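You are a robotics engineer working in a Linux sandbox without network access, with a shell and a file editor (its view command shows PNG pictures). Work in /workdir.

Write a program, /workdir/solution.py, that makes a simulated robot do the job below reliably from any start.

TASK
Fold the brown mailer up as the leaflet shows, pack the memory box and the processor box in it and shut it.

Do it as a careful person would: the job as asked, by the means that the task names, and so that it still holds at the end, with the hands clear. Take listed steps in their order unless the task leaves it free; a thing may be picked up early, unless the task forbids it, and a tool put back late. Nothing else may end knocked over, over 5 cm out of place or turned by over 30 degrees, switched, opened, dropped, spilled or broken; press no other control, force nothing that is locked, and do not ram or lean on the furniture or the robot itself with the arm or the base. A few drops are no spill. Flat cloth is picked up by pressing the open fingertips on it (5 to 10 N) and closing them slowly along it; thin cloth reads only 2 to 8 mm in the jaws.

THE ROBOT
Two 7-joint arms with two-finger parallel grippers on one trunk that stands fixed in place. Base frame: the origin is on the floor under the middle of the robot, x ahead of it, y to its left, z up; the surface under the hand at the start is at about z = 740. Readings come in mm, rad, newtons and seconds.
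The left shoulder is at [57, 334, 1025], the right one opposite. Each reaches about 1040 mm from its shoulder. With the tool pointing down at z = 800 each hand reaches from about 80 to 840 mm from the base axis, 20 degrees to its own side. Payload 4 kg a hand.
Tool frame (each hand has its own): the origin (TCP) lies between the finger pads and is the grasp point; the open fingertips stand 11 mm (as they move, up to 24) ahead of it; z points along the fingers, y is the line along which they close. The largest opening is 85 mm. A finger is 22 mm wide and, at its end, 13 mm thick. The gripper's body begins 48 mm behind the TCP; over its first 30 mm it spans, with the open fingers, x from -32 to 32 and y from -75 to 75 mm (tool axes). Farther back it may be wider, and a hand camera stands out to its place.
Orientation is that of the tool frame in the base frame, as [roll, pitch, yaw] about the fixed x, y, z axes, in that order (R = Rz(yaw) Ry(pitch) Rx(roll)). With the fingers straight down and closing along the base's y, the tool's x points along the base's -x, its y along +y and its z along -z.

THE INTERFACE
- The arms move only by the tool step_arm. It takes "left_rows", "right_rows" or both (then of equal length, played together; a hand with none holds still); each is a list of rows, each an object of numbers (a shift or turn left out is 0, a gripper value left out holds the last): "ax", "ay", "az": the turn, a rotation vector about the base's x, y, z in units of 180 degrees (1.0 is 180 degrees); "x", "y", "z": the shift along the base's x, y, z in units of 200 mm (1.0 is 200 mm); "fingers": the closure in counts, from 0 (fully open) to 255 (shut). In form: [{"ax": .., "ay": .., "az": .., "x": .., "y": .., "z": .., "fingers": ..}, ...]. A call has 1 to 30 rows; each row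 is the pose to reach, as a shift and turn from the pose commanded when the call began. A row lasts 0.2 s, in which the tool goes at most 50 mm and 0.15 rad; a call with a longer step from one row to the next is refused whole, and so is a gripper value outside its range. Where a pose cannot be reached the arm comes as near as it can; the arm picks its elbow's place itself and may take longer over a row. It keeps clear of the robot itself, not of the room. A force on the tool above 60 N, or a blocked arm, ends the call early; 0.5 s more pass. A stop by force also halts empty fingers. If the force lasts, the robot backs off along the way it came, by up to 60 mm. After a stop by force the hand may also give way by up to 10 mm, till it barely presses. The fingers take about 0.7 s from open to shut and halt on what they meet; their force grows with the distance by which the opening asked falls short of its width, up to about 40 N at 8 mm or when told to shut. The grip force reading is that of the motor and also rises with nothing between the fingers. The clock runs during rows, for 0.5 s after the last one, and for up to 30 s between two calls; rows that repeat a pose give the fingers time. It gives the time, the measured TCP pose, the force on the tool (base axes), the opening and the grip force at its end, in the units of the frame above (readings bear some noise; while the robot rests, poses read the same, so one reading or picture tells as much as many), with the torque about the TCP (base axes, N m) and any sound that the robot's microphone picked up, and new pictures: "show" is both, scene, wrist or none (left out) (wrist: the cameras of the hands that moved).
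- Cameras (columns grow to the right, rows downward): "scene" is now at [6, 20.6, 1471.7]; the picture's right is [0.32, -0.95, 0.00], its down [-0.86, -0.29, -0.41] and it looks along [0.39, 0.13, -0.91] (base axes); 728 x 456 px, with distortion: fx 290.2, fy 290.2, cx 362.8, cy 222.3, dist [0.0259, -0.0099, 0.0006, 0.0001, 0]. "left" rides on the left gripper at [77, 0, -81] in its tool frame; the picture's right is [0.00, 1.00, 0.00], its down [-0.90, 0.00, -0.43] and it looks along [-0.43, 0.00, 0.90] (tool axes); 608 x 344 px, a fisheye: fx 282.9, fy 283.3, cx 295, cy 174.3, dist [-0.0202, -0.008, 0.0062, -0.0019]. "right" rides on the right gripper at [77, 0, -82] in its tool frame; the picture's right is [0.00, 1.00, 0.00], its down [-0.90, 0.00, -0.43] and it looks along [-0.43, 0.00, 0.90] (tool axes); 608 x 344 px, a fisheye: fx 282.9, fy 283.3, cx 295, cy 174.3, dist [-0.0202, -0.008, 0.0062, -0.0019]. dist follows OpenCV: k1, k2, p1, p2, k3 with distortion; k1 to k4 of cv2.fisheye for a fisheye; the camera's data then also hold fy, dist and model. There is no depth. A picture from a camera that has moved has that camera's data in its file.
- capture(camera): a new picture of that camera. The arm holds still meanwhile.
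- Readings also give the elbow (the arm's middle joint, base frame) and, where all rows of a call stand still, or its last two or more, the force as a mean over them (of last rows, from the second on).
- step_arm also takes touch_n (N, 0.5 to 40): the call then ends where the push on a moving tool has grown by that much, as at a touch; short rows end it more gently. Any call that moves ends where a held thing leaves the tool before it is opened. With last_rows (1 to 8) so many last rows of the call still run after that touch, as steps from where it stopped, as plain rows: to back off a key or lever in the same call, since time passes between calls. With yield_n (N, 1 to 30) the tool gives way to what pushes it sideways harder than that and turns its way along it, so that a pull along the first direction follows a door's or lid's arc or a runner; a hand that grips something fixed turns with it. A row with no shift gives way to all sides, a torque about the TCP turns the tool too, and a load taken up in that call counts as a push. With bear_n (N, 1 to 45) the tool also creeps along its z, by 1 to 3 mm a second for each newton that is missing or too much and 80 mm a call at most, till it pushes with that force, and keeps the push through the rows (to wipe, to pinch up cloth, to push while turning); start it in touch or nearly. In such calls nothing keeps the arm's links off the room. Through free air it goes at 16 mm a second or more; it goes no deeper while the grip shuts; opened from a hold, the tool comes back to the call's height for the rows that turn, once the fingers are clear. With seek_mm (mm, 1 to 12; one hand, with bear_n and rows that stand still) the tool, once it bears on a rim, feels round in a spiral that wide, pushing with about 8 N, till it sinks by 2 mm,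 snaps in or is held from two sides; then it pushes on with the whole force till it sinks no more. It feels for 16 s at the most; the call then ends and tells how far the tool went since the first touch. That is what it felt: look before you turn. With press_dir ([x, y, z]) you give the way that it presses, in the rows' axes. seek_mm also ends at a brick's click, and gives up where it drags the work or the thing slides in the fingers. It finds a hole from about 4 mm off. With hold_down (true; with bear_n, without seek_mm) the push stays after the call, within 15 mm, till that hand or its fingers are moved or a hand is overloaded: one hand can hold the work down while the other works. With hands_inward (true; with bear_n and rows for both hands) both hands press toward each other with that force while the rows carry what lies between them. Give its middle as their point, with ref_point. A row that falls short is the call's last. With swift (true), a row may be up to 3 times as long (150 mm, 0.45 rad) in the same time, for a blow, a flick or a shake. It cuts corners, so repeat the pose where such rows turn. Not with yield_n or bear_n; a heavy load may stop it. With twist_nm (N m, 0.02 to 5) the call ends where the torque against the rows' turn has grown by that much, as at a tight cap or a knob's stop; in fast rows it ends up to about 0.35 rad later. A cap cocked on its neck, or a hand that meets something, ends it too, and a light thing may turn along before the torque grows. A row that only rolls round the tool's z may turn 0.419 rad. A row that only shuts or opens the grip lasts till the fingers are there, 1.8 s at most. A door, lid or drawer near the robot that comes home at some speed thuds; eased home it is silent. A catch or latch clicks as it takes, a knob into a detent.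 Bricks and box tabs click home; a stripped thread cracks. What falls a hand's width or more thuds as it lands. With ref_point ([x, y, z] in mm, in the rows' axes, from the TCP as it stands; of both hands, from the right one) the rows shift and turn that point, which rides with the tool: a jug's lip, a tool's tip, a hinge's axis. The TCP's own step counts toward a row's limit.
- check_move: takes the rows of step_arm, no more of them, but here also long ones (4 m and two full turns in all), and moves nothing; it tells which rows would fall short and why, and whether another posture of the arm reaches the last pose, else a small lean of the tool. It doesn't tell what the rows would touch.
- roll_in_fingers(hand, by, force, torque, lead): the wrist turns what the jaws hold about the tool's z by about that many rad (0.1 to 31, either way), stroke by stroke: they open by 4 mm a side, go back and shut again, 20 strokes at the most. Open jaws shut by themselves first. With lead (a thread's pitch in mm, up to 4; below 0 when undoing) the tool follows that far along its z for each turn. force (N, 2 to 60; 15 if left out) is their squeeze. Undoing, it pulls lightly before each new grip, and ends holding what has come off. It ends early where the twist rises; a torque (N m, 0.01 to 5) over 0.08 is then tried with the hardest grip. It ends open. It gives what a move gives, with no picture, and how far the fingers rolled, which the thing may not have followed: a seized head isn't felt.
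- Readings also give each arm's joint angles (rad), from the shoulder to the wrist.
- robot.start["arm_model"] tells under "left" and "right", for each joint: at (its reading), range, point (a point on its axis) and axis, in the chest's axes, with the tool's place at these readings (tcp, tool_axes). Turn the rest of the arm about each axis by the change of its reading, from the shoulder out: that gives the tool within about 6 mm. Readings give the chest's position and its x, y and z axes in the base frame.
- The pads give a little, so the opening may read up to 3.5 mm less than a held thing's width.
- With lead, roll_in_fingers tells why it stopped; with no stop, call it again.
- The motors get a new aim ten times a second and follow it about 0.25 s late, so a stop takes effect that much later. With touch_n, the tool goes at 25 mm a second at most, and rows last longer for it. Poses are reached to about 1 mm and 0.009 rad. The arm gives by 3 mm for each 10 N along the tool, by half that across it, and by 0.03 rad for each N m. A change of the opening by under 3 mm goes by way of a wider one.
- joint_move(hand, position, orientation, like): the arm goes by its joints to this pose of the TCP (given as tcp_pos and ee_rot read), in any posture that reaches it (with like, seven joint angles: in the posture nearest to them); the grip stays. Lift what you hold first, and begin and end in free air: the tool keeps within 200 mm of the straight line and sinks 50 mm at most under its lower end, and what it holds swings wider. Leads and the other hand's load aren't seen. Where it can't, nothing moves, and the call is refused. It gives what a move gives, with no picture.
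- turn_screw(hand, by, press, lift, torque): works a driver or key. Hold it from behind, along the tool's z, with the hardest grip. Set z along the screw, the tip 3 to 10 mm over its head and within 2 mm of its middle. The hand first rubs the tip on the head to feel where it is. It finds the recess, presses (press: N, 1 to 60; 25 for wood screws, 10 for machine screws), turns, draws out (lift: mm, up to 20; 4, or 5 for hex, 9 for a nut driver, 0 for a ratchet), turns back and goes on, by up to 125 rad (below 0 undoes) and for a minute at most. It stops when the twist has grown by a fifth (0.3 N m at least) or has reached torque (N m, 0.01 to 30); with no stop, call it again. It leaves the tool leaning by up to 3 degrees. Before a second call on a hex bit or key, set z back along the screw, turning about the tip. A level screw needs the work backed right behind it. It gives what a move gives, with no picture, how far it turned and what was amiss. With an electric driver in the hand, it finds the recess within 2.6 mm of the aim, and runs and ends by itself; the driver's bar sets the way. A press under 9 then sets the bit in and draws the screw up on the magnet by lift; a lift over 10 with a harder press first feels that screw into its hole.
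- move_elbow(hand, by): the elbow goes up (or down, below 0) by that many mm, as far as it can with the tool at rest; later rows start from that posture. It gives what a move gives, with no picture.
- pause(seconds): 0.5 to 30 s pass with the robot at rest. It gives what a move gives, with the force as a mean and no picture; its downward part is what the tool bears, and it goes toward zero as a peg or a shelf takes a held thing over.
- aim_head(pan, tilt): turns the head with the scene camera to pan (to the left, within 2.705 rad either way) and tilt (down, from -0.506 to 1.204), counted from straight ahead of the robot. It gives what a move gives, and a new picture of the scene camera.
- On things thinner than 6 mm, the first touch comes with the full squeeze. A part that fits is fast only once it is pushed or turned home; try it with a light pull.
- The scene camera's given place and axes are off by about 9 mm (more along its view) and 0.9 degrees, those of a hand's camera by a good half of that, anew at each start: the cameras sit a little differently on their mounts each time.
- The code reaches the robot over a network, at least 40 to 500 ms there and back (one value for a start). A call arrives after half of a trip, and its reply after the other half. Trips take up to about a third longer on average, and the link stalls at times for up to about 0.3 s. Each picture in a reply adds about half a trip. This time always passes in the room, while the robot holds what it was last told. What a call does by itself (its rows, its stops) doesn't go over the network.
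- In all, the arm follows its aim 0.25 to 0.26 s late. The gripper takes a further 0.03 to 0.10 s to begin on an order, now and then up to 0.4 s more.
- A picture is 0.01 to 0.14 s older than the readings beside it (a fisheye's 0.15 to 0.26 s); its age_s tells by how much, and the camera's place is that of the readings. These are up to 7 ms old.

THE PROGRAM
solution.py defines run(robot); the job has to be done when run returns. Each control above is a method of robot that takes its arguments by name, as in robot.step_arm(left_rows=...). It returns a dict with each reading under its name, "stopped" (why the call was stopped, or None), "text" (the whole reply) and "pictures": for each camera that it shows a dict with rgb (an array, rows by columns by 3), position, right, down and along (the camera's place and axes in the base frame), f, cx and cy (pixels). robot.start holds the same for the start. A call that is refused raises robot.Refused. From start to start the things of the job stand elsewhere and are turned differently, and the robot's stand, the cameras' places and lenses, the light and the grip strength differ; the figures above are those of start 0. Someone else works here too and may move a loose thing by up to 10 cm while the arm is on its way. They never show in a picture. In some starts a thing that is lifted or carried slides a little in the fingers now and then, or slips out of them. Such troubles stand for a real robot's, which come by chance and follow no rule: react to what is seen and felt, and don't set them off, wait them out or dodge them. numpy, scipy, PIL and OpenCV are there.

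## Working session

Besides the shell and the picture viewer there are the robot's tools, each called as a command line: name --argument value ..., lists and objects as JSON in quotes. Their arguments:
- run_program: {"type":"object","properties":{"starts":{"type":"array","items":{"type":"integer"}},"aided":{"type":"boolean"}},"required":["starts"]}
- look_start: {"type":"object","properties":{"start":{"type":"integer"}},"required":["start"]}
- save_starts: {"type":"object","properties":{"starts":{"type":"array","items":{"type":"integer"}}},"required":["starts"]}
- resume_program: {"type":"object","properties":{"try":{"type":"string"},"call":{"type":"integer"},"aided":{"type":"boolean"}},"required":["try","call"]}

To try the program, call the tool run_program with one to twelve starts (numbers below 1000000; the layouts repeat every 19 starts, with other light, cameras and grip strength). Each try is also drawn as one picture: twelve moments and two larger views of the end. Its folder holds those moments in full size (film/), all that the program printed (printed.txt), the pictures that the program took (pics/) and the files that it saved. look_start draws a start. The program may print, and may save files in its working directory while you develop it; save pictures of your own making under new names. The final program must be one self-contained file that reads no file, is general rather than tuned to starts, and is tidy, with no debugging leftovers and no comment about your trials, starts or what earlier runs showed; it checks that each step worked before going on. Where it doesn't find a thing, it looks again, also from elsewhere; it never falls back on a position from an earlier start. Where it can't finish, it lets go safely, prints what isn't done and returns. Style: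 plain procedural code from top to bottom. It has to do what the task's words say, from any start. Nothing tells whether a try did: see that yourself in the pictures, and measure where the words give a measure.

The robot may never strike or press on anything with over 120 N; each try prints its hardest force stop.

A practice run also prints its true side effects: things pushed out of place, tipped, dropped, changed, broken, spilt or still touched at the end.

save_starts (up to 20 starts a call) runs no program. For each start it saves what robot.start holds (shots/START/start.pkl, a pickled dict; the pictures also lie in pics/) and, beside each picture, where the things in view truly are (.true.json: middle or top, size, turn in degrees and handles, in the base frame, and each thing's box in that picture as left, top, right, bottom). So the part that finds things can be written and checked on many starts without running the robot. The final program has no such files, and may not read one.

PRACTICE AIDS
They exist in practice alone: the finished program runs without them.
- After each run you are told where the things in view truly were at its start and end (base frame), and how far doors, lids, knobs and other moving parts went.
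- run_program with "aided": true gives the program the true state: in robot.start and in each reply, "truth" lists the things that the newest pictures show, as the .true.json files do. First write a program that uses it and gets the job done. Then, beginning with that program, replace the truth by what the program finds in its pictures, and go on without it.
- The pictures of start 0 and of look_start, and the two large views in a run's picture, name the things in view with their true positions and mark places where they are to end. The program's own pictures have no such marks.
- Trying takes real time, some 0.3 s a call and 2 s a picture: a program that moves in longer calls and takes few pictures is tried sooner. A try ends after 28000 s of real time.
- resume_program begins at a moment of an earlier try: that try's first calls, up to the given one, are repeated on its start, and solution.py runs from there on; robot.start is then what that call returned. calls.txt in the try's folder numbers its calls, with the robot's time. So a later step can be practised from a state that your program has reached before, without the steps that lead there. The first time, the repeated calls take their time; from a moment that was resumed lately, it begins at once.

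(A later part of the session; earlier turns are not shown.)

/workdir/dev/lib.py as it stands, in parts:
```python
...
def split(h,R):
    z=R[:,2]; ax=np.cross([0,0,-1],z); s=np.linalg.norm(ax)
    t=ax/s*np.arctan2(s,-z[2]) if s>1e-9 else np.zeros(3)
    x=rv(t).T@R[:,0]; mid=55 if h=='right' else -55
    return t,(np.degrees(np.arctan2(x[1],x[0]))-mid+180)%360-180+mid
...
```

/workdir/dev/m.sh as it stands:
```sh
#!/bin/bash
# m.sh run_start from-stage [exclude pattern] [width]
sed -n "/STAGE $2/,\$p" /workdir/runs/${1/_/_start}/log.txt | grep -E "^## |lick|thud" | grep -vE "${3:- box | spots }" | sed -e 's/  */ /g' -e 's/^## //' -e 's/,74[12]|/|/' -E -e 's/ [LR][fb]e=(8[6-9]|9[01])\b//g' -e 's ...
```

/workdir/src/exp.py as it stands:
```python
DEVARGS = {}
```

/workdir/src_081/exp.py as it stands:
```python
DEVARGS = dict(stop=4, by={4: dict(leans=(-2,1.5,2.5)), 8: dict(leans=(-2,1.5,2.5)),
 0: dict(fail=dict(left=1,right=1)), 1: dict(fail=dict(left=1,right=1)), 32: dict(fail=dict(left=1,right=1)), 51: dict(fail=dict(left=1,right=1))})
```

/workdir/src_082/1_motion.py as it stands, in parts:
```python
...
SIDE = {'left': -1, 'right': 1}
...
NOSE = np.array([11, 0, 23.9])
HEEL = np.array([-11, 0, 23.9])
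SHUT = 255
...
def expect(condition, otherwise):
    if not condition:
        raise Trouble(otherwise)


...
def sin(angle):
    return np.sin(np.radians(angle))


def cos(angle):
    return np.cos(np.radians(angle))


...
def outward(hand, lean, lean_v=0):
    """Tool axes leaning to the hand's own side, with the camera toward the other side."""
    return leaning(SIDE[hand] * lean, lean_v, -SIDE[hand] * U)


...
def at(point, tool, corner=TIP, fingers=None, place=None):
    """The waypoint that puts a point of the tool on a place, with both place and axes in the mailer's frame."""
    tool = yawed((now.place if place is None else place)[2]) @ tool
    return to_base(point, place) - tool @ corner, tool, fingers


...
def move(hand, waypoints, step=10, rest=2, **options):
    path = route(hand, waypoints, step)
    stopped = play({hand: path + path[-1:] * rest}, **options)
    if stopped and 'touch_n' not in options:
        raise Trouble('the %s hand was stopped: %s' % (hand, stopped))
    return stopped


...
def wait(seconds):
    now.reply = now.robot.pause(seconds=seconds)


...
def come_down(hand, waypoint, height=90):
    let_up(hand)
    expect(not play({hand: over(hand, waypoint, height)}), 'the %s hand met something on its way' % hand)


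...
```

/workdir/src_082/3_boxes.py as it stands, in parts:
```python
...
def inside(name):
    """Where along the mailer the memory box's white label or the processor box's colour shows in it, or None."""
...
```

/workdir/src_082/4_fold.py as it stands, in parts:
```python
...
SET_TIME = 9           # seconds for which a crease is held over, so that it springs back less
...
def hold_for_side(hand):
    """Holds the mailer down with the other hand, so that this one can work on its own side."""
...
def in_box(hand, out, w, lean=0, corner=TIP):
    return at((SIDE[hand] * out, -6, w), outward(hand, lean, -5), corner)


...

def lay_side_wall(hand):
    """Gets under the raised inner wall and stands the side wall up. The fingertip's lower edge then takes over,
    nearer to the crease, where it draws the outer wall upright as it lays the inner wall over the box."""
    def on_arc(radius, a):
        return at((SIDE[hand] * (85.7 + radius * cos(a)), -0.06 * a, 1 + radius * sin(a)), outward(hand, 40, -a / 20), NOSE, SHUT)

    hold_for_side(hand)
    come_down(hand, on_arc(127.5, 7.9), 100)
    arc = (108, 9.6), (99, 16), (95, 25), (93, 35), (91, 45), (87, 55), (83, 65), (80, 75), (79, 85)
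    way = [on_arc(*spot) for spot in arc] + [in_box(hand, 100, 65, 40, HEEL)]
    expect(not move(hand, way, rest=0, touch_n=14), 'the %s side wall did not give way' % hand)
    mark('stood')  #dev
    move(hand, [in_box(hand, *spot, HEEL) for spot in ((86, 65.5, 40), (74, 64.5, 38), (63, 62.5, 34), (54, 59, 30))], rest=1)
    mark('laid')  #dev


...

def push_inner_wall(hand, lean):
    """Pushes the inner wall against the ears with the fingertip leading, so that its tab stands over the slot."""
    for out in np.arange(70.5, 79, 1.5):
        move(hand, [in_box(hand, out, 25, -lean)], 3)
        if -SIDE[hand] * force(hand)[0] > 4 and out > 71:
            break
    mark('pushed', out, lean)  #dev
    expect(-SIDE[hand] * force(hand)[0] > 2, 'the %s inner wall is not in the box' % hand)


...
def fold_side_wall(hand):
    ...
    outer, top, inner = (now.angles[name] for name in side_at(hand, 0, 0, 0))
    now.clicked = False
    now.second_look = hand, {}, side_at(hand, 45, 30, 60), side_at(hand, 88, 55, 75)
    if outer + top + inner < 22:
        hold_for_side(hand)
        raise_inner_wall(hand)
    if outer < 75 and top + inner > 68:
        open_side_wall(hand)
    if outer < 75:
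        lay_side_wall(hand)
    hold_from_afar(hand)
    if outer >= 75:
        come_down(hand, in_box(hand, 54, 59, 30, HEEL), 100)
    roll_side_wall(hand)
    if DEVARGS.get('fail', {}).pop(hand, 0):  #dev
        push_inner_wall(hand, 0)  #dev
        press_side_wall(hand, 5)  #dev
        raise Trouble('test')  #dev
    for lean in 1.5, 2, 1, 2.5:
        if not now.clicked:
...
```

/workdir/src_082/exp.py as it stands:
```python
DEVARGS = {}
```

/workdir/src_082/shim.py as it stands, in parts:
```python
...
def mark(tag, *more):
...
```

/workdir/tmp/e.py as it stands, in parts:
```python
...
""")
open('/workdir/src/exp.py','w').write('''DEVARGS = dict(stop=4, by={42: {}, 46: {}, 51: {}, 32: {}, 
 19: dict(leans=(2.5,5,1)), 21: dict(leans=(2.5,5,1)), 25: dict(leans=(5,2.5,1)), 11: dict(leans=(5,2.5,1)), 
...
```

```bash
cd /workdir; for s in 64 65 66 67 68 69 70 71 72 73 74 75; do echo "== $s: $(grep -E '^## .* (pushed|pressed|squared) ' runs/084_start$s/log.txt | sed -E 's/^## \[[0-9]+\] //; s/ [LR]\[[^]]*\]//g; s/  */ /g' | tr '\n' ';')"; done
```

```text
== 64: pushed 73.5 1.5 ;squared ;pressed True ;pushed 72.0 1.5 ;pressed True ;lid pressed ;
== 65: pushed 72.0 1.5 ;squared ;pressed False ;pushed 72.0 2 ;pressed True ;pushed 73.5 1.5 ;pressed True ;lid pressed ;
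== 66: pushed 72.0 1.5 ;squared ;pressed True ;pushed 75.0 1.5 ;pressed True ;lid pressed ;
== 67: pushed 72.0 1.5 ;squared ;pressed False ;pushed 73.5 2 ;pressed True ;pushed 72.0 1.5 ;pressed True ;lid pressed ;
== 68: pushed 72.0 1.5 ;squared ;pressed True ;pushed 72.0 1.5 ;pressed True ;lid pressed ;
== 69: pushed 72.0 1.5 ;squared ;pressed False ;pushed 73.5 2 ;squared ;pressed True ;pushed 73.5 1.5 ;pressed True ;lid pressed ;
== 70: pushed 72.0 1.5 ;squared ;pressed True ;pushed 73.5 1.5 ;pressed True ;lid pressed ;
== 71: pushed 72.0 1.5 ;squared ;pressed True ;pushed 73.5 1.5 ;pressed True ;lid pressed ;
== 72: pushed 72.0 1.5 ;squared ;pressed True ;pushed 73.5 1.5 ;pressed True ;lid pressed ;
== 73: pushed 73.5 1.5 ;squared ;pressed True ;pushed 73.5 1.5 ;pressed True ;lid pressed ;
== 74: pushed 72.0 1.5 ;squared ;pressed True ;pushed 72.0 1.5 ;pressed True ;lid pressed ;
== 75: pushed 72.0 1.5 ;squared ;pressed True ;pushed 73.5 1.5 ;pressed True ;lid pressed ;
```

```bash
cd /workdir; python3 - <<'E'
import glob,re,numpy as np
for d in sorted(glob.glob('runs/084_start*'))+sorted(glob.glob('runs/079_start*')):
    L=open(d+'/log.txt').read().split('\n')
    last={}; ev=[]; ag=[]; sc=[]; prev=None; bl=[]
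    for l in L:
        m=re.match(r'## \[(\d+)\] box (\w+) box \[\s*([-\d.]+)\s+([-\d.]+)\s+([-\d.]+)\s*\] ([-\d.]+) ([-\d.]+)',l)
        if m:
            n,b,x,y,_,s,sh=m.groups(); p=np.array([float(x),float(y)])
            if float(s)>0.45 and float(sh)>0.1:
                sc.append(float(s))
                if b in last and np.linalg.norm(p-last[b])>20: ev.append('%s %s moved %.0f'%(n,b,np.linalg.norm(p-last[b])))
                last[b]=p
            else: ev.append('%s %s miss'%(n,b))
        if ' gripped ' in l and l.startswith('##'): last={}
        m=re.match(r'## \[(\d+)\] SEEN (\w+) ([\d.]+) \(([-\d]+),([-\d]+),([-\d]+)\)',l)
        if m:
            n,h,a,x,y,t=m.groups(); p=np.array([float(x),float(y)]); ag.append(float(a))
            if prev is not None and np.linalg.norm(p-prev)>12: ev.append('%s mailer %.0f'%(n,np.linalg.norm(p-prev)))
            prev=p
        if re.match(r'## \[\d+\] spots',l): prev=None
        m=re.match(r'## \[(\d+)\] blank ([\d.]+)',l)
        if m: bl.append(float(m[2]))
    print(d[5:],'min agree %.2f'%min(ag),'min box %.2f'%min(sc),'min blank %.2f'%min(bl),'strokes',sum(' spots ' in l for l in L),ev)
E
```

```text
084_start64 min agree 0.79 min box 0.64 min blank 0.91 strokes 6 ['26 memory miss', '286 processor miss']
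084_start65 min agree 0.86 min box 0.60 min blank 0.90 strokes 2 ['278 processor miss', '353 mailer 14']
084_start66 min agree 0.79 min box 0.77 min blank 0.94 strokes 4 ['285 memory miss', '310 processor miss', '395 mailer 14']
084_start67 min agree 0.85 min box 0.75 min blank 0.92 strokes 5 ['299 processor miss', '374 mailer 13']
084_start68 min agree 0.78 min box 0.49 min blank 0.87 strokes 3 ['374 mailer 12']
084_start69 min agree 0.82 min box 0.75 min blank 0.92 strokes 4 ['378 mailer 12']
084_start70 min agree 0.80 min box 0.53 min blank 0.85 strokes 4 []
084_start71 min agree 0.81 min box 0.62 min blank 0.92 strokes 4 ['289 processor miss', '365 mailer 13']
084_start72 min agree 0.87 min box 0.68 min blank 0.88 strokes 1 ['245 memory miss', '277 processor moved 62']
084_start73 min agree 0.82 min box 0.48 min blank 0.90 strokes 3 ['306 processor miss', '381 mailer 13']
084_start74 min agree 0.83 min box 0.70 min blank 0.90 strokes 3 ['258 memory miss']
084_start75 min agree 0.85 min box 0.72 min blank 0.90 strokes 4 ['329 mailer 13']
079_start38 min agree 0.77 min box 0.66 min blank 0.91 strokes 4 ['351 mailer 15']
079_start39 min agree 0.80 min box 0.74 min blank 0.93 strokes 3 ['300 processor miss', '375 mailer 13']
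079_start40 min agree 0.86 min box 0.64 min blank 0.87 strokes 3 ['252 memory miss', '277 processor miss', '351 mailer 14']
079_start41 min agree 0.85 min box 0.58 min blank 0.90 strokes 5 ['315 processor miss']
079_start42 min agree 0.87 min box 0.74 min blank 0.91 strokes 2 ['274 mailer 16', '307 mailer 12']
079_start43 min agree 0.87 min box 0.55 min blank 0.90 strokes 5 ['261 memory miss']
079_start44 min agree 0.82 min box 0.51 min blank 0.90 strokes 4 ['389 mailer 14']
079_start45 min agree 0.86 min box 0.75 min blank 0.91 strokes 6 ['318 processor miss', '394 mailer 14']
079_start46 min agree 0.88 min box 0.67 min blank 0.90 strokes 2 ['294 mailer 18', '307 mailer 21']
079_start47 min agree 0.78 min box 0.77 min blank 0.91 strokes 3 ['255 memory miss', '279 processor miss', '354 mailer 13']
079_start48 min agree 0.81 min box 0.70 min blank 0.91 strokes 5 ['300 processor miss', '384 mailer 12']
079_start51 min agree 0.80 min box 0.74 min blank 0.90 strokes 4 ['263 mailer 17', '289 mailer 16']
```

```bash
cd /workdir; python3 - <<'E'
import glob,re,numpy as np
n=0
for d in sorted(glob.glob('runs/0[5-8]*_start*')):
    try: L=open(d+'/log.txt').read().split('\n')
    except: continue
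    ev=[]; prev=None; last={}; n+=1
    for l in L:
        if re.match(r'## \[\d+\] spots',l): prev=None
        m=re.search(r'TRUE \(([-\d]+),([-\d]+),',l)
        if m:
            p=np.array([float(m[1]),float(m[2])])
            if prev is not None and np.linalg.norm(p-prev)>28: ev.append('%s mailer %.0f'%(l.split()[0],np.linalg.norm(p-prev)))
            prev=p
        m=re.match(r'## \[(\d+)\] box (\w+) box .* true\(([-\d]+),([-\d]+)',l)
        if m:
            p=np.array([float(m[3]),float(m[4])]); b=m[2]
            if b in last and np.linalg.norm(p-last[b])>20 and held!=b: ev.append('%s %s %.0f'%(m[1],b,np.linalg.norm(p-last[b])))
            last[b]=p; lastb=b
        if ' gripped ' in l and l.startswith('##'): last={}
        held=None
    if ev: print(d[5:],ev)
print(n)
E
```

```text
071_start10 ['[339] mailer 48']
072_start12 ['[93] mailer 29']
072_start6 ['[105] mailer 29']
073_start10 ['[352] mailer 45', '[369] mailer 61']
075_start10 ['49 memory 82']
075_start14 ['[347] mailer 28', '[358] mailer 31', '[366] mailer 39']
077_start16 ['343 processor 72']
080_start0 ['[247] mailer 39']
080_start1 ['[254] mailer 39']
080_start11 ['[242] mailer 45']
082_start1 ['35 processor 51']
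128
```

```bash
cd /workdir; for r in 082_0 082_1 082_32 082_6; do echo "=== $r"; bash dev/m.sh $r 2 ' box | spots |arc|raised' 170 | head -24; done
```

```text
=== 082_0
STAGE 2 call 204 time 388.8
[219] SEEN right 0.87 (430,-138,-93) err(1,1,0) Riw=23/23
[222] stood L[-4. -3.6 29.4] (429,-139|-93,0) F=81 B=80 Lid=6 Row=56 Rwt=12 Riw=79
[224] laid L[-3.9 -3.7 29. ] (429,-139|-93,0) F=81 B=80 Lid=6 Rwt=11 Riw=86
[231] pushed 72.0 0 L[-5. -4.8 33.6] R[-4.6 1.7 -0.2] (429,-139|-93,0) F=81 B=80 Rwt=50 Riw=127
[234] TROUBLE test L[-4.8 -5.4 33.1] R[-1.7 -0.9 7.1] (429,-139|-93,0) F=81 B=81 Rwt=53 Riw=126
[240] SEEN right 0.92 (426,-143,-95) err(1,1,0) Row=51/52 Rwt=20/25 Riw=62/73
[245] flat L[-4.3 -6.8 34.9] (425,-144|-95,0) Rwt=7 Riw=-7
[251] SEEN right 0.93 (427,-142,-95) err(1,1,0) Row=8/8 Rwt=9/16 Riw=26/12
[256] SEEN right 0.87 (426,-143,-95) err(0,0,0) Riw=25/12
[259] stood L[-7.3 -6.1 29. ] (426,-144|-95,0) F=81 B=80 Lid=6 Row=57 Rwt=34 Riw=60
[261] laid L[-6.7 -5.5 30.6] (426,-144|-95,0) F=81 B=80 Lid=6 Rbe=94 Row=69 Rwt=37 Riw=74
[266] TROUBLE the right inner wall did not go down L[-5.8 -5.3 34.6] R[-1.9 0. 2.6] (426,-144|-95,0) F=81 Lid=6 Rbe=124 Row=81 Rwt=30 Riw=80
[272] SEEN right 0.93 (427,-143,-95) err(0,1,0) Row=31/35 Rwt=49/22 Riw=7/30
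[277] SEEN right 0.90 (428,-144,-95) err(1,0,0) Rwt=49/22 Riw=7/30
[280] stood L[-6.9 -6.1 28.7] (427,-145|-95,0) F=81 B=85 Lid=6 Row=62 Rwt=30 Riw=51
[282] laid L[-7.5 -5.9 28.8] (427,-145|-95,0) F=81 B=85 Lid=6 Row=77 Rwt=35 Riw=69
[287] TROUBLE the right inner wall did not go down L[-6. -5.5 35. ] R[-1.2 -0.4 4.3] (427,-145|-95,0) F=84 Lid=6 Rfe=111 Row=79 Rwt=29
[293] SEEN right 0.92 (428,-144,-95) err(1,1,0) Row=34/38 Rwt=49/22 Riw=7/31
[298] SEEN right 0.89 (428,-144,-95) err(1,1,0) Rwt=50/22 Riw=7/31
[301] stood L[-7.6 -4.9 29.3] (428,-145|-95,0) F=84 B=85 Lid=6 Row=65 Rwt=30 Riw=52
[303] laid L[-5.7 -6. 31.1] (428,-146|-95,0) F=84 B=85 Lid=6 Row=88 Rwt=34 Riw=63
[311] pushed 73.5 1.5 L[-6.2 -5.6 34.9] R[-5.6 0.2 0. ] (428,-146|-95,0) F=85 Rwt=53 Riw=127
[315] 592.2 step_arm R tip[71.2 -6.1 19.1] F[-4.1 -2.4 10.8] g0 heard: click
=== 082_1
STAGE 2 call 207 time 421.5
[224] SEEN right 0.95 (412,-130,-90) err(1,1,-1) Riw=23/23
[227] stood L[-4.1 -4.2 29.7] (411,-131|-89,0) F=82 B=80 Lid=7 Row=57 Rwt=12 Riw=80
[229] laid L[-4.3 -3.6 29.7] (411,-131|-89,0) F=82 B=80 Lid=7 Rwt=10 Riw=90
[236] pushed 72.0 0 L[-5.9 -5.4 35.2] R[-4.6 -0.1 0.4] (411,-131|-89,1) F=82 B=81 Rwt=52 Riw=126
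[240] TROUBLE test L[-6.3 -4. 35. ] R[-2. -1.2 9.8] (411,-131|-89,0) F=82 B=81 Rwt=57 Riw=123
[246] SEEN right 0.97 (407,-141,-92) err(1,-0,-0) Row=50/52 Rwt=31/28 Riw=61/73
[251] flat L[-6.6 -4.7 34.1] (406,-142|-92,0) Lwt=3 Rwt=7 Riw=-7
[257] SEEN right 0.96 (407,-141,-92) err(1,0,-0) Row=11/11 Rwt=4/16 Riw=26/12
[262] SEEN right 0.87 (407,-141,-92) err(1,-0,-0) Riw=23/12
[265] stood L[-7.6 -4.7 30. ] (406,-142|-92,0) F=82 B=81 Lid=7 Row=55 Rwt=34 Riw=59
[267] laid L[-6.8 -5.2 29.6] R[-1.1 1.1 3.7] (406,-142|-92,0) F=82 B=81 Lid=7 Row=65 Rwt=34 Riw=78
[272] TROUBLE the right inner wall did not go down L[-6. -5.4 34.8] R[-1.2 -0.5 2.7] (406,-143|-92,0) F=84 Lid=7 Lwt=3 Rbe=109 Row=74 Rwt=31 Riw=81
[278] SEEN right 0.93 (408,-142,-92) err(2,0,-0) Row=36/29 Rwt=2/23 Riw=37/31
[283] SEEN right 0.94 (408,-143,-92) err(1,0,-0) Rwt=2/23 Riw=40/31
[286] stood L[-5.7 -5. 27.6] (407,-143|-92,0) F=84 B=84 Lid=7 Row=61 Rwt=34 Riw=57
[288] laid L[-5.5 -4.4 28.4] (407,-143|-92,0) F=84 B=84 Lid=7 Row=65 Rwt=38 Riw=75
[299] pushed 78.0 1.5 L[-5.4 -3.4 34.3] (407,-144|-92,0) F=84 Lwt=3 Rfe=81 Rbe=85 Row=30 Rwt=23 Riw=31
[306] SEEN right 0.96 (408,-143,-92) err(1,-0,0) Row=38/30 Rwt=2/23 Riw=41/31
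[311] SEEN right 0.94 (408,-143,-92) err(1,1,0) Rwt=2/23 Riw=41/31
[314] stood L[-7.4 -4.7 29.1] (407,-144|-92,0) F=84 B=84 Lid=7 Rfe=84 Rbe=85 Row=59 Rwt=34 Riw=58
[316] laid L[-7.2 -4.6 29.3] R[-1.2 -0. 2.4] (408,-144|-92,0) F=84 B=83 Lid=7 Row=66 Rwt=37 Riw=76
[321] TROUBLE the right inner wall did not go down L[-7.3 -4.9 35.5] (407,-145|-92,0) F=87 B=87 Lid=7 Lwt=3 Row=32
[327] SEEN right 0.91 (409,-144,-92) err(2,1,0) Row=39/32 Rwt=2/23 Riw=42/32
=== 082_32
STAGE 2 call 206 time 445.2
[221] SEEN right 0.86 (414,-132,-89) err(-0,0,-0) Riw=22/22
[224] stood L[-3.1 -2.5 28.1] (414,-132|-89,0) F=81 B=80 Lid=6 Lbe=85 Row=57 Rwt=12 Riw=80
[226] laid L[-4.4 -2.5 27.3] (414,-132|-89,0) F=81 B=80 Lid=6 Lbe=85 Rwt=10 Riw=87
[233] pushed 72.0 0 L[-5.8 -3.7 35.5] R[-6.4 -0.3 0.2] (414,-132|-89,0) F=81 B=81 Lbe=85 Rwt=53 Riw=126
[236] TROUBLE test L[-4.9 -4.2 33.8] R[-6.2 -1.6 7. ] (414,-132|-89,0) F=81 B=81 Lbe=85 Rwt=55 Riw=125
[242] SEEN right 0.93 (412,-134,-91) err(-0,0,-1) Row=50/52 Rwt=32/27 Riw=60/73
[247] flat L[-5.3 -4.3 34.7] (412,-134|-90,0) Lbe=85 Rwt=9 Riw=-9
[253] SEEN right 0.92 (412,-134,-91) err(0,0,-1) Row=8/8 Rwt=8/18 Riw=25/11
[258] SEEN right 0.82 (413,-135,-91) err(-0,0,-1) Riw=23/11
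[261] stood L[-8.5 -5.6 29.6] (413,-135|-90,0) F=81 B=81 Lid=6 Lbe=85 Row=56 Rwt=35 Riw=56
[263] laid L[-6.5 -5.6 30.3] (413,-135|-91,0) F=81 B=81 Lid=6 Lbe=85 Rbe=93 Row=67 Rwt=39 Riw=73
[268] TROUBLE the right inner wall did not go down L[-6.1 -3.6 34.6] R[-1.6 -0.3 2.7] (413,-135|-91,0) F=84 Lid=6 Lbe=85 Rbe=118 Row=78 Rwt=32 Riw=79
[274] SEEN right 0.93 (413,-135,-91) err(0,-0,-1) Row=35/32 Rwt=-5/24 Riw=55/29
[279] SEEN right 0.85 (413,-136,-91) err(0,0,0) Rwt=-5/24 Riw=55/29
[282] stood L[-7.4 -4.9 28.9] (414,-136|-91,0) F=84 B=84 Lid=6 Lbe=85 Row=62 Rwt=34 Riw=53
[284] laid L[-7.5 -4.2 29.7] (414,-136|-91,0) F=84 B=84 Lid=6 Lbe=85 Row=81 Rwt=38 Riw=67
[289] TROUBLE the right inner wall did not go down L[-5.7 -4.4 34.7] R[-1.3 -0.6 3.1] (414,-136|-91,0) F=84 Lid=6 Lbe=85 Rbe=104 Row=81 Rwt=29 Riw=86
[295] SEEN right 0.93 (414,-136,-91) err(0,0,0) Row=42/40 Rwt=-2/25 Riw=58/34
[300] SEEN right 0.82 (414,-137,-91) err(-1,0,0) Rwt=-2/25 Riw=58/34
[303] stood L[-5.9 -5. 28.6] (415,-137|-91,0) F=84 B=85 Lid=6 Lbe=85 Row=63 Rwt=31 Riw=51
[305] laid L[-6.4 -4.3 28.3] (415,-137|-91,0) F=84 B=85 Lid=6 Lbe=85 Row=80 Rwt=36 Riw=67
[310] TROUBLE the right inner wall did not go down L[-6.2 -5. 34.6] R[-1.5 0.4 2.9] (415,-137|-91,0) F=87 Lid=6 Lbe=85 Rfe=108 Row=82 Rwt=30 Riw=85
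[316] SEEN right 0.93 (415,-137,-91) err(0,0,-1) Row=44/42 Rwt=-2/25 Riw=59/35
=== 082_6
STAGE 2 call 192 time 461.6
[208] SEEN right 0.88 (413,-126,-95) err(0,-1,0) Riw=23/23
[211] stood L[-4. -3.7 29.2] (413,-126|-95,0) F=81 B=80 Lid=8 Lfe=92 Lbe=82 Row=54 Rwt=12 Riw=80
[213] laid L[-4. -3.4 28.2] (413,-126|-95,0) F=81 B=80 Lid=8 Lfe=92 Lbe=82 Rwt=10 Riw=86
[220] pushed 72.0 0 L[-4.8 -4.1 34. ] R[-7.2 -0.9 0. ] (413,-126|-94,0) F=81 Lfe=92 Lbe=82 Rwt=53 Riw=126
[223] TROUBLE test L[-4.9 -3.5 34. ] R[-6. -1.4 6.2] (413,-126|-94,0) F=81 B=81 Lfe=92 Lbe=82 Rwt=55 Riw=125
[229] SEEN right 0.94 (410,-129,-96) err(1,-0,-0) Row=50/52 Rwt=32/27 Riw=59/72
[234] flat L[-6.2 -3.9 35.4] (409,-129|-96,0) Lfe=92 Lbe=82 Rwt=9 Riw=-8
[240] SEEN right 0.94 (411,-129,-96) err(1,-1,-0) Row=10/10 Rwt=8/18 Riw=25/12
[245] SEEN right 0.89 (411,-129,-96) err(1,0,-0) Riw=23/12
[248] stood L[-5.8 -6. 29.4] (410,-129|-96,0) F=81 B=81 Lid=8 Lfe=92 Lbe=82 Row=54 Rwt=36 Riw=60
[250] laid L[-5.3 -6. 30. ] (410,-129|-96,0) F=81 B=81 Lid=8 Lfe=92 Lbe=82 Rbe=94 Row=66 Rwt=39 Riw=73
[255] TROUBLE the right inner wall did not go down L[-6. -2.9 34.4] R[-1.7 -0.6 4.4] (411,-129|-96,0) F=85 Lid=8 Lfe=92 Lbe=82 Rbe=123 Row=78 Rwt=32 Riw=80
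[261] SEEN right 0.96 (412,-130,-96) err(1,-1,-0) Row=35/33 Rwt=-4/25 Riw=55/29
[266] SEEN right 0.93 (412,-130,-96) err(1,-1,-0) Rwt=-4/24 Riw=55/29
[269] stood L[-6.5 -5.1 30.7] (411,-130|-96,0) F=85 B=84 Lid=8 Lfe=92 Lbe=82 Row=61 Rwt=35 Riw=57
[271] laid L[-5.6 -6.1 28.9] (411,-130|-96,0) F=85 B=84 Lid=8 Lfe=92 Lbe=82 Row=75 Rwt=38 Riw=71
[276] TROUBLE the right inner wall did not go down L[-4.5 -4.5 35.8] R[-1. 0.1 3.1] (411,-130|-96,0) F=85 Lid=8 Lfe=92 Lbe=82 Rbe=113 Row=80 Rwt=31
[282] SEEN right 0.96 (412,-130,-96) err(1,-1,-0) Row=40/38 Rwt=-3/25 Riw=57/32
[287] SEEN right 0.91 (413,-130,-96) err(1,-0,-0) Rwt=-3/25 Riw=57/32
[290] stood L[-6.2 -6.4 29.3] (412,-131|-96,0) F=85 B=84 Lid=7 Lfe=92 Lbe=82 Row=63 Rwt=32 Riw=51
[292] laid L[-6.9 -6.1 29.1] (412,-131|-96,0) F=85 B=84 Lid=7 Lfe=92 Lbe=82 Row=74 Rwt=37 Riw=71
[297] TROUBLE the right inner wall did not go down L[-6.6 -3.9 35.5] R[-0.9 -0.6 2.5] (412,-131|-96,0) F=85 Lid=7 Lfe=92 Lbe=82 Rbe=104 Row=77 Rwt=32 Riw=82
[303] SEEN right 0.95 (413,-131,-96) err(1,0,-0) Row=40/38 Rwt=-3/25 Riw=58/33
```

```bash
cd /workdir; cat dev/sub.py; python3 - <<'E'
import re
p='/workdir/src/4_fold.py'
s=open(p).read()
a=s.index('def lay_side_wall(hand):'); b=s.index('def push_inner_wall')
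new='''def stand_side_wall(hand):
    """Gets under the raised inner wall, slides in to the outer wall and holds that upright till its crease has set."""
    def on_arc(radius, a):
        return at((SIDE[hand] * (85.7 + radius * cos(a)), -0.06 * a, 1 + radius * sin(a)), outward(hand, 40, -a / 20), NOSE, SHUT)

    hold_for_side(hand)
    come_down(hand, on_arc(127.5, 7.9), 100)
    arc = (108, 9.6), (99, 16), (95, 25), (88, 36), (75, 48), (60, 60), (50, 73), (48, 86)
    expect(not move(hand, [on_arc(*spot) for spot in arc], touch_n=14), 'the %s side wall did not give way' % hand)
    mark('stood')  #dev
    wait(SET_TIME)


def lay_side_wall(hand):
    """Climbs over the upright outer wall and lays the inner wall over the box."""
    way = [in_box(hand, out, w, 40, NOSE) for out, w in ((88, 58), (83, 69), (76, 74.5))]
    way += [in_box(hand, *spot, HEEL) for spot in ((86, 65.5, 40), (74, 64.5, 38), (63, 62.5, 34), (54, 59, 30))]
    if DEVARGS.get('tight'): way = way[:-2] + [in_box(hand, 66, 61, 34, HEEL)]  #dev
    move(hand, way, rest=1)
    mark('laid')  #dev


def roll_side_wall(hand):
    """Rolls the inner wall down inside."""
    way = [in_box(hand, *spot, HEEL) for spot in ((51, 52, 28), (50, 45, 25), (51, 36, 15), (53, 30, 5))]
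    way += [in_box(hand, out, 27) for out in (51, 58, 66)]
    if DEVARGS.get('tight'): way = [in_box(hand, *spot, HEEL) for spot in ((62, 55, 30), (59, 47, 25), (57, 38, 15), (58, 30, 5))] + way[-3:]  #dev
    expect(not move(hand, way, 7, touch_n=16), 'the %s inner wall did not go down' % hand)
    mark('rolled')  #dev


'''
s=s[:a]+new+s[b:]
s=s.replace('''    if outer < 75:
        lay_side_wall(hand)
''','''    if outer < 75:
        stand_side_wall(hand)
        lay_side_wall(hand)
''')
open(p,'w').write(s)
open('/workdir/src/exp.py','w').write("DEVARGS = dict(stop=4, by={s: dict(fail=dict(left=1,right=1), tight=s % 2) for s in range(100)})\n")
E
bash dev/b.sh
```

```text
def sub(f,a,b,n=1):
    s=open(f).read(); assert s.count(a)>=1,(f,a); open(f,'w').write(s.replace(a,b) if n==0 else s.replace(a,b,n))
M,S,B,F,C=['/workdir/src/'+x for x in ('1_motion.py','2_see.py','3_boxes.py','4_fold.py','5_close.py')]
SH='/workdir/src/shim.py'
def redef(f,name,new):
    import re
    s=open(f).read(); m=re.search(r'^def %s\(.*?(?=^\S|\Z)'%name,s[0:].replace('\r',''),re.S|re.M)
    i=s.index('\ndef %s('%name)+1; m=re.search(r'\n\n\n(?=\S)',s[i:]); j=i+m.start()+1 if m else len(s)
    open(f,'w').write(s[:i]+new.strip('\n')+'\n'+s[j:] if new.strip() else s[:i]+s[j+2:])
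```

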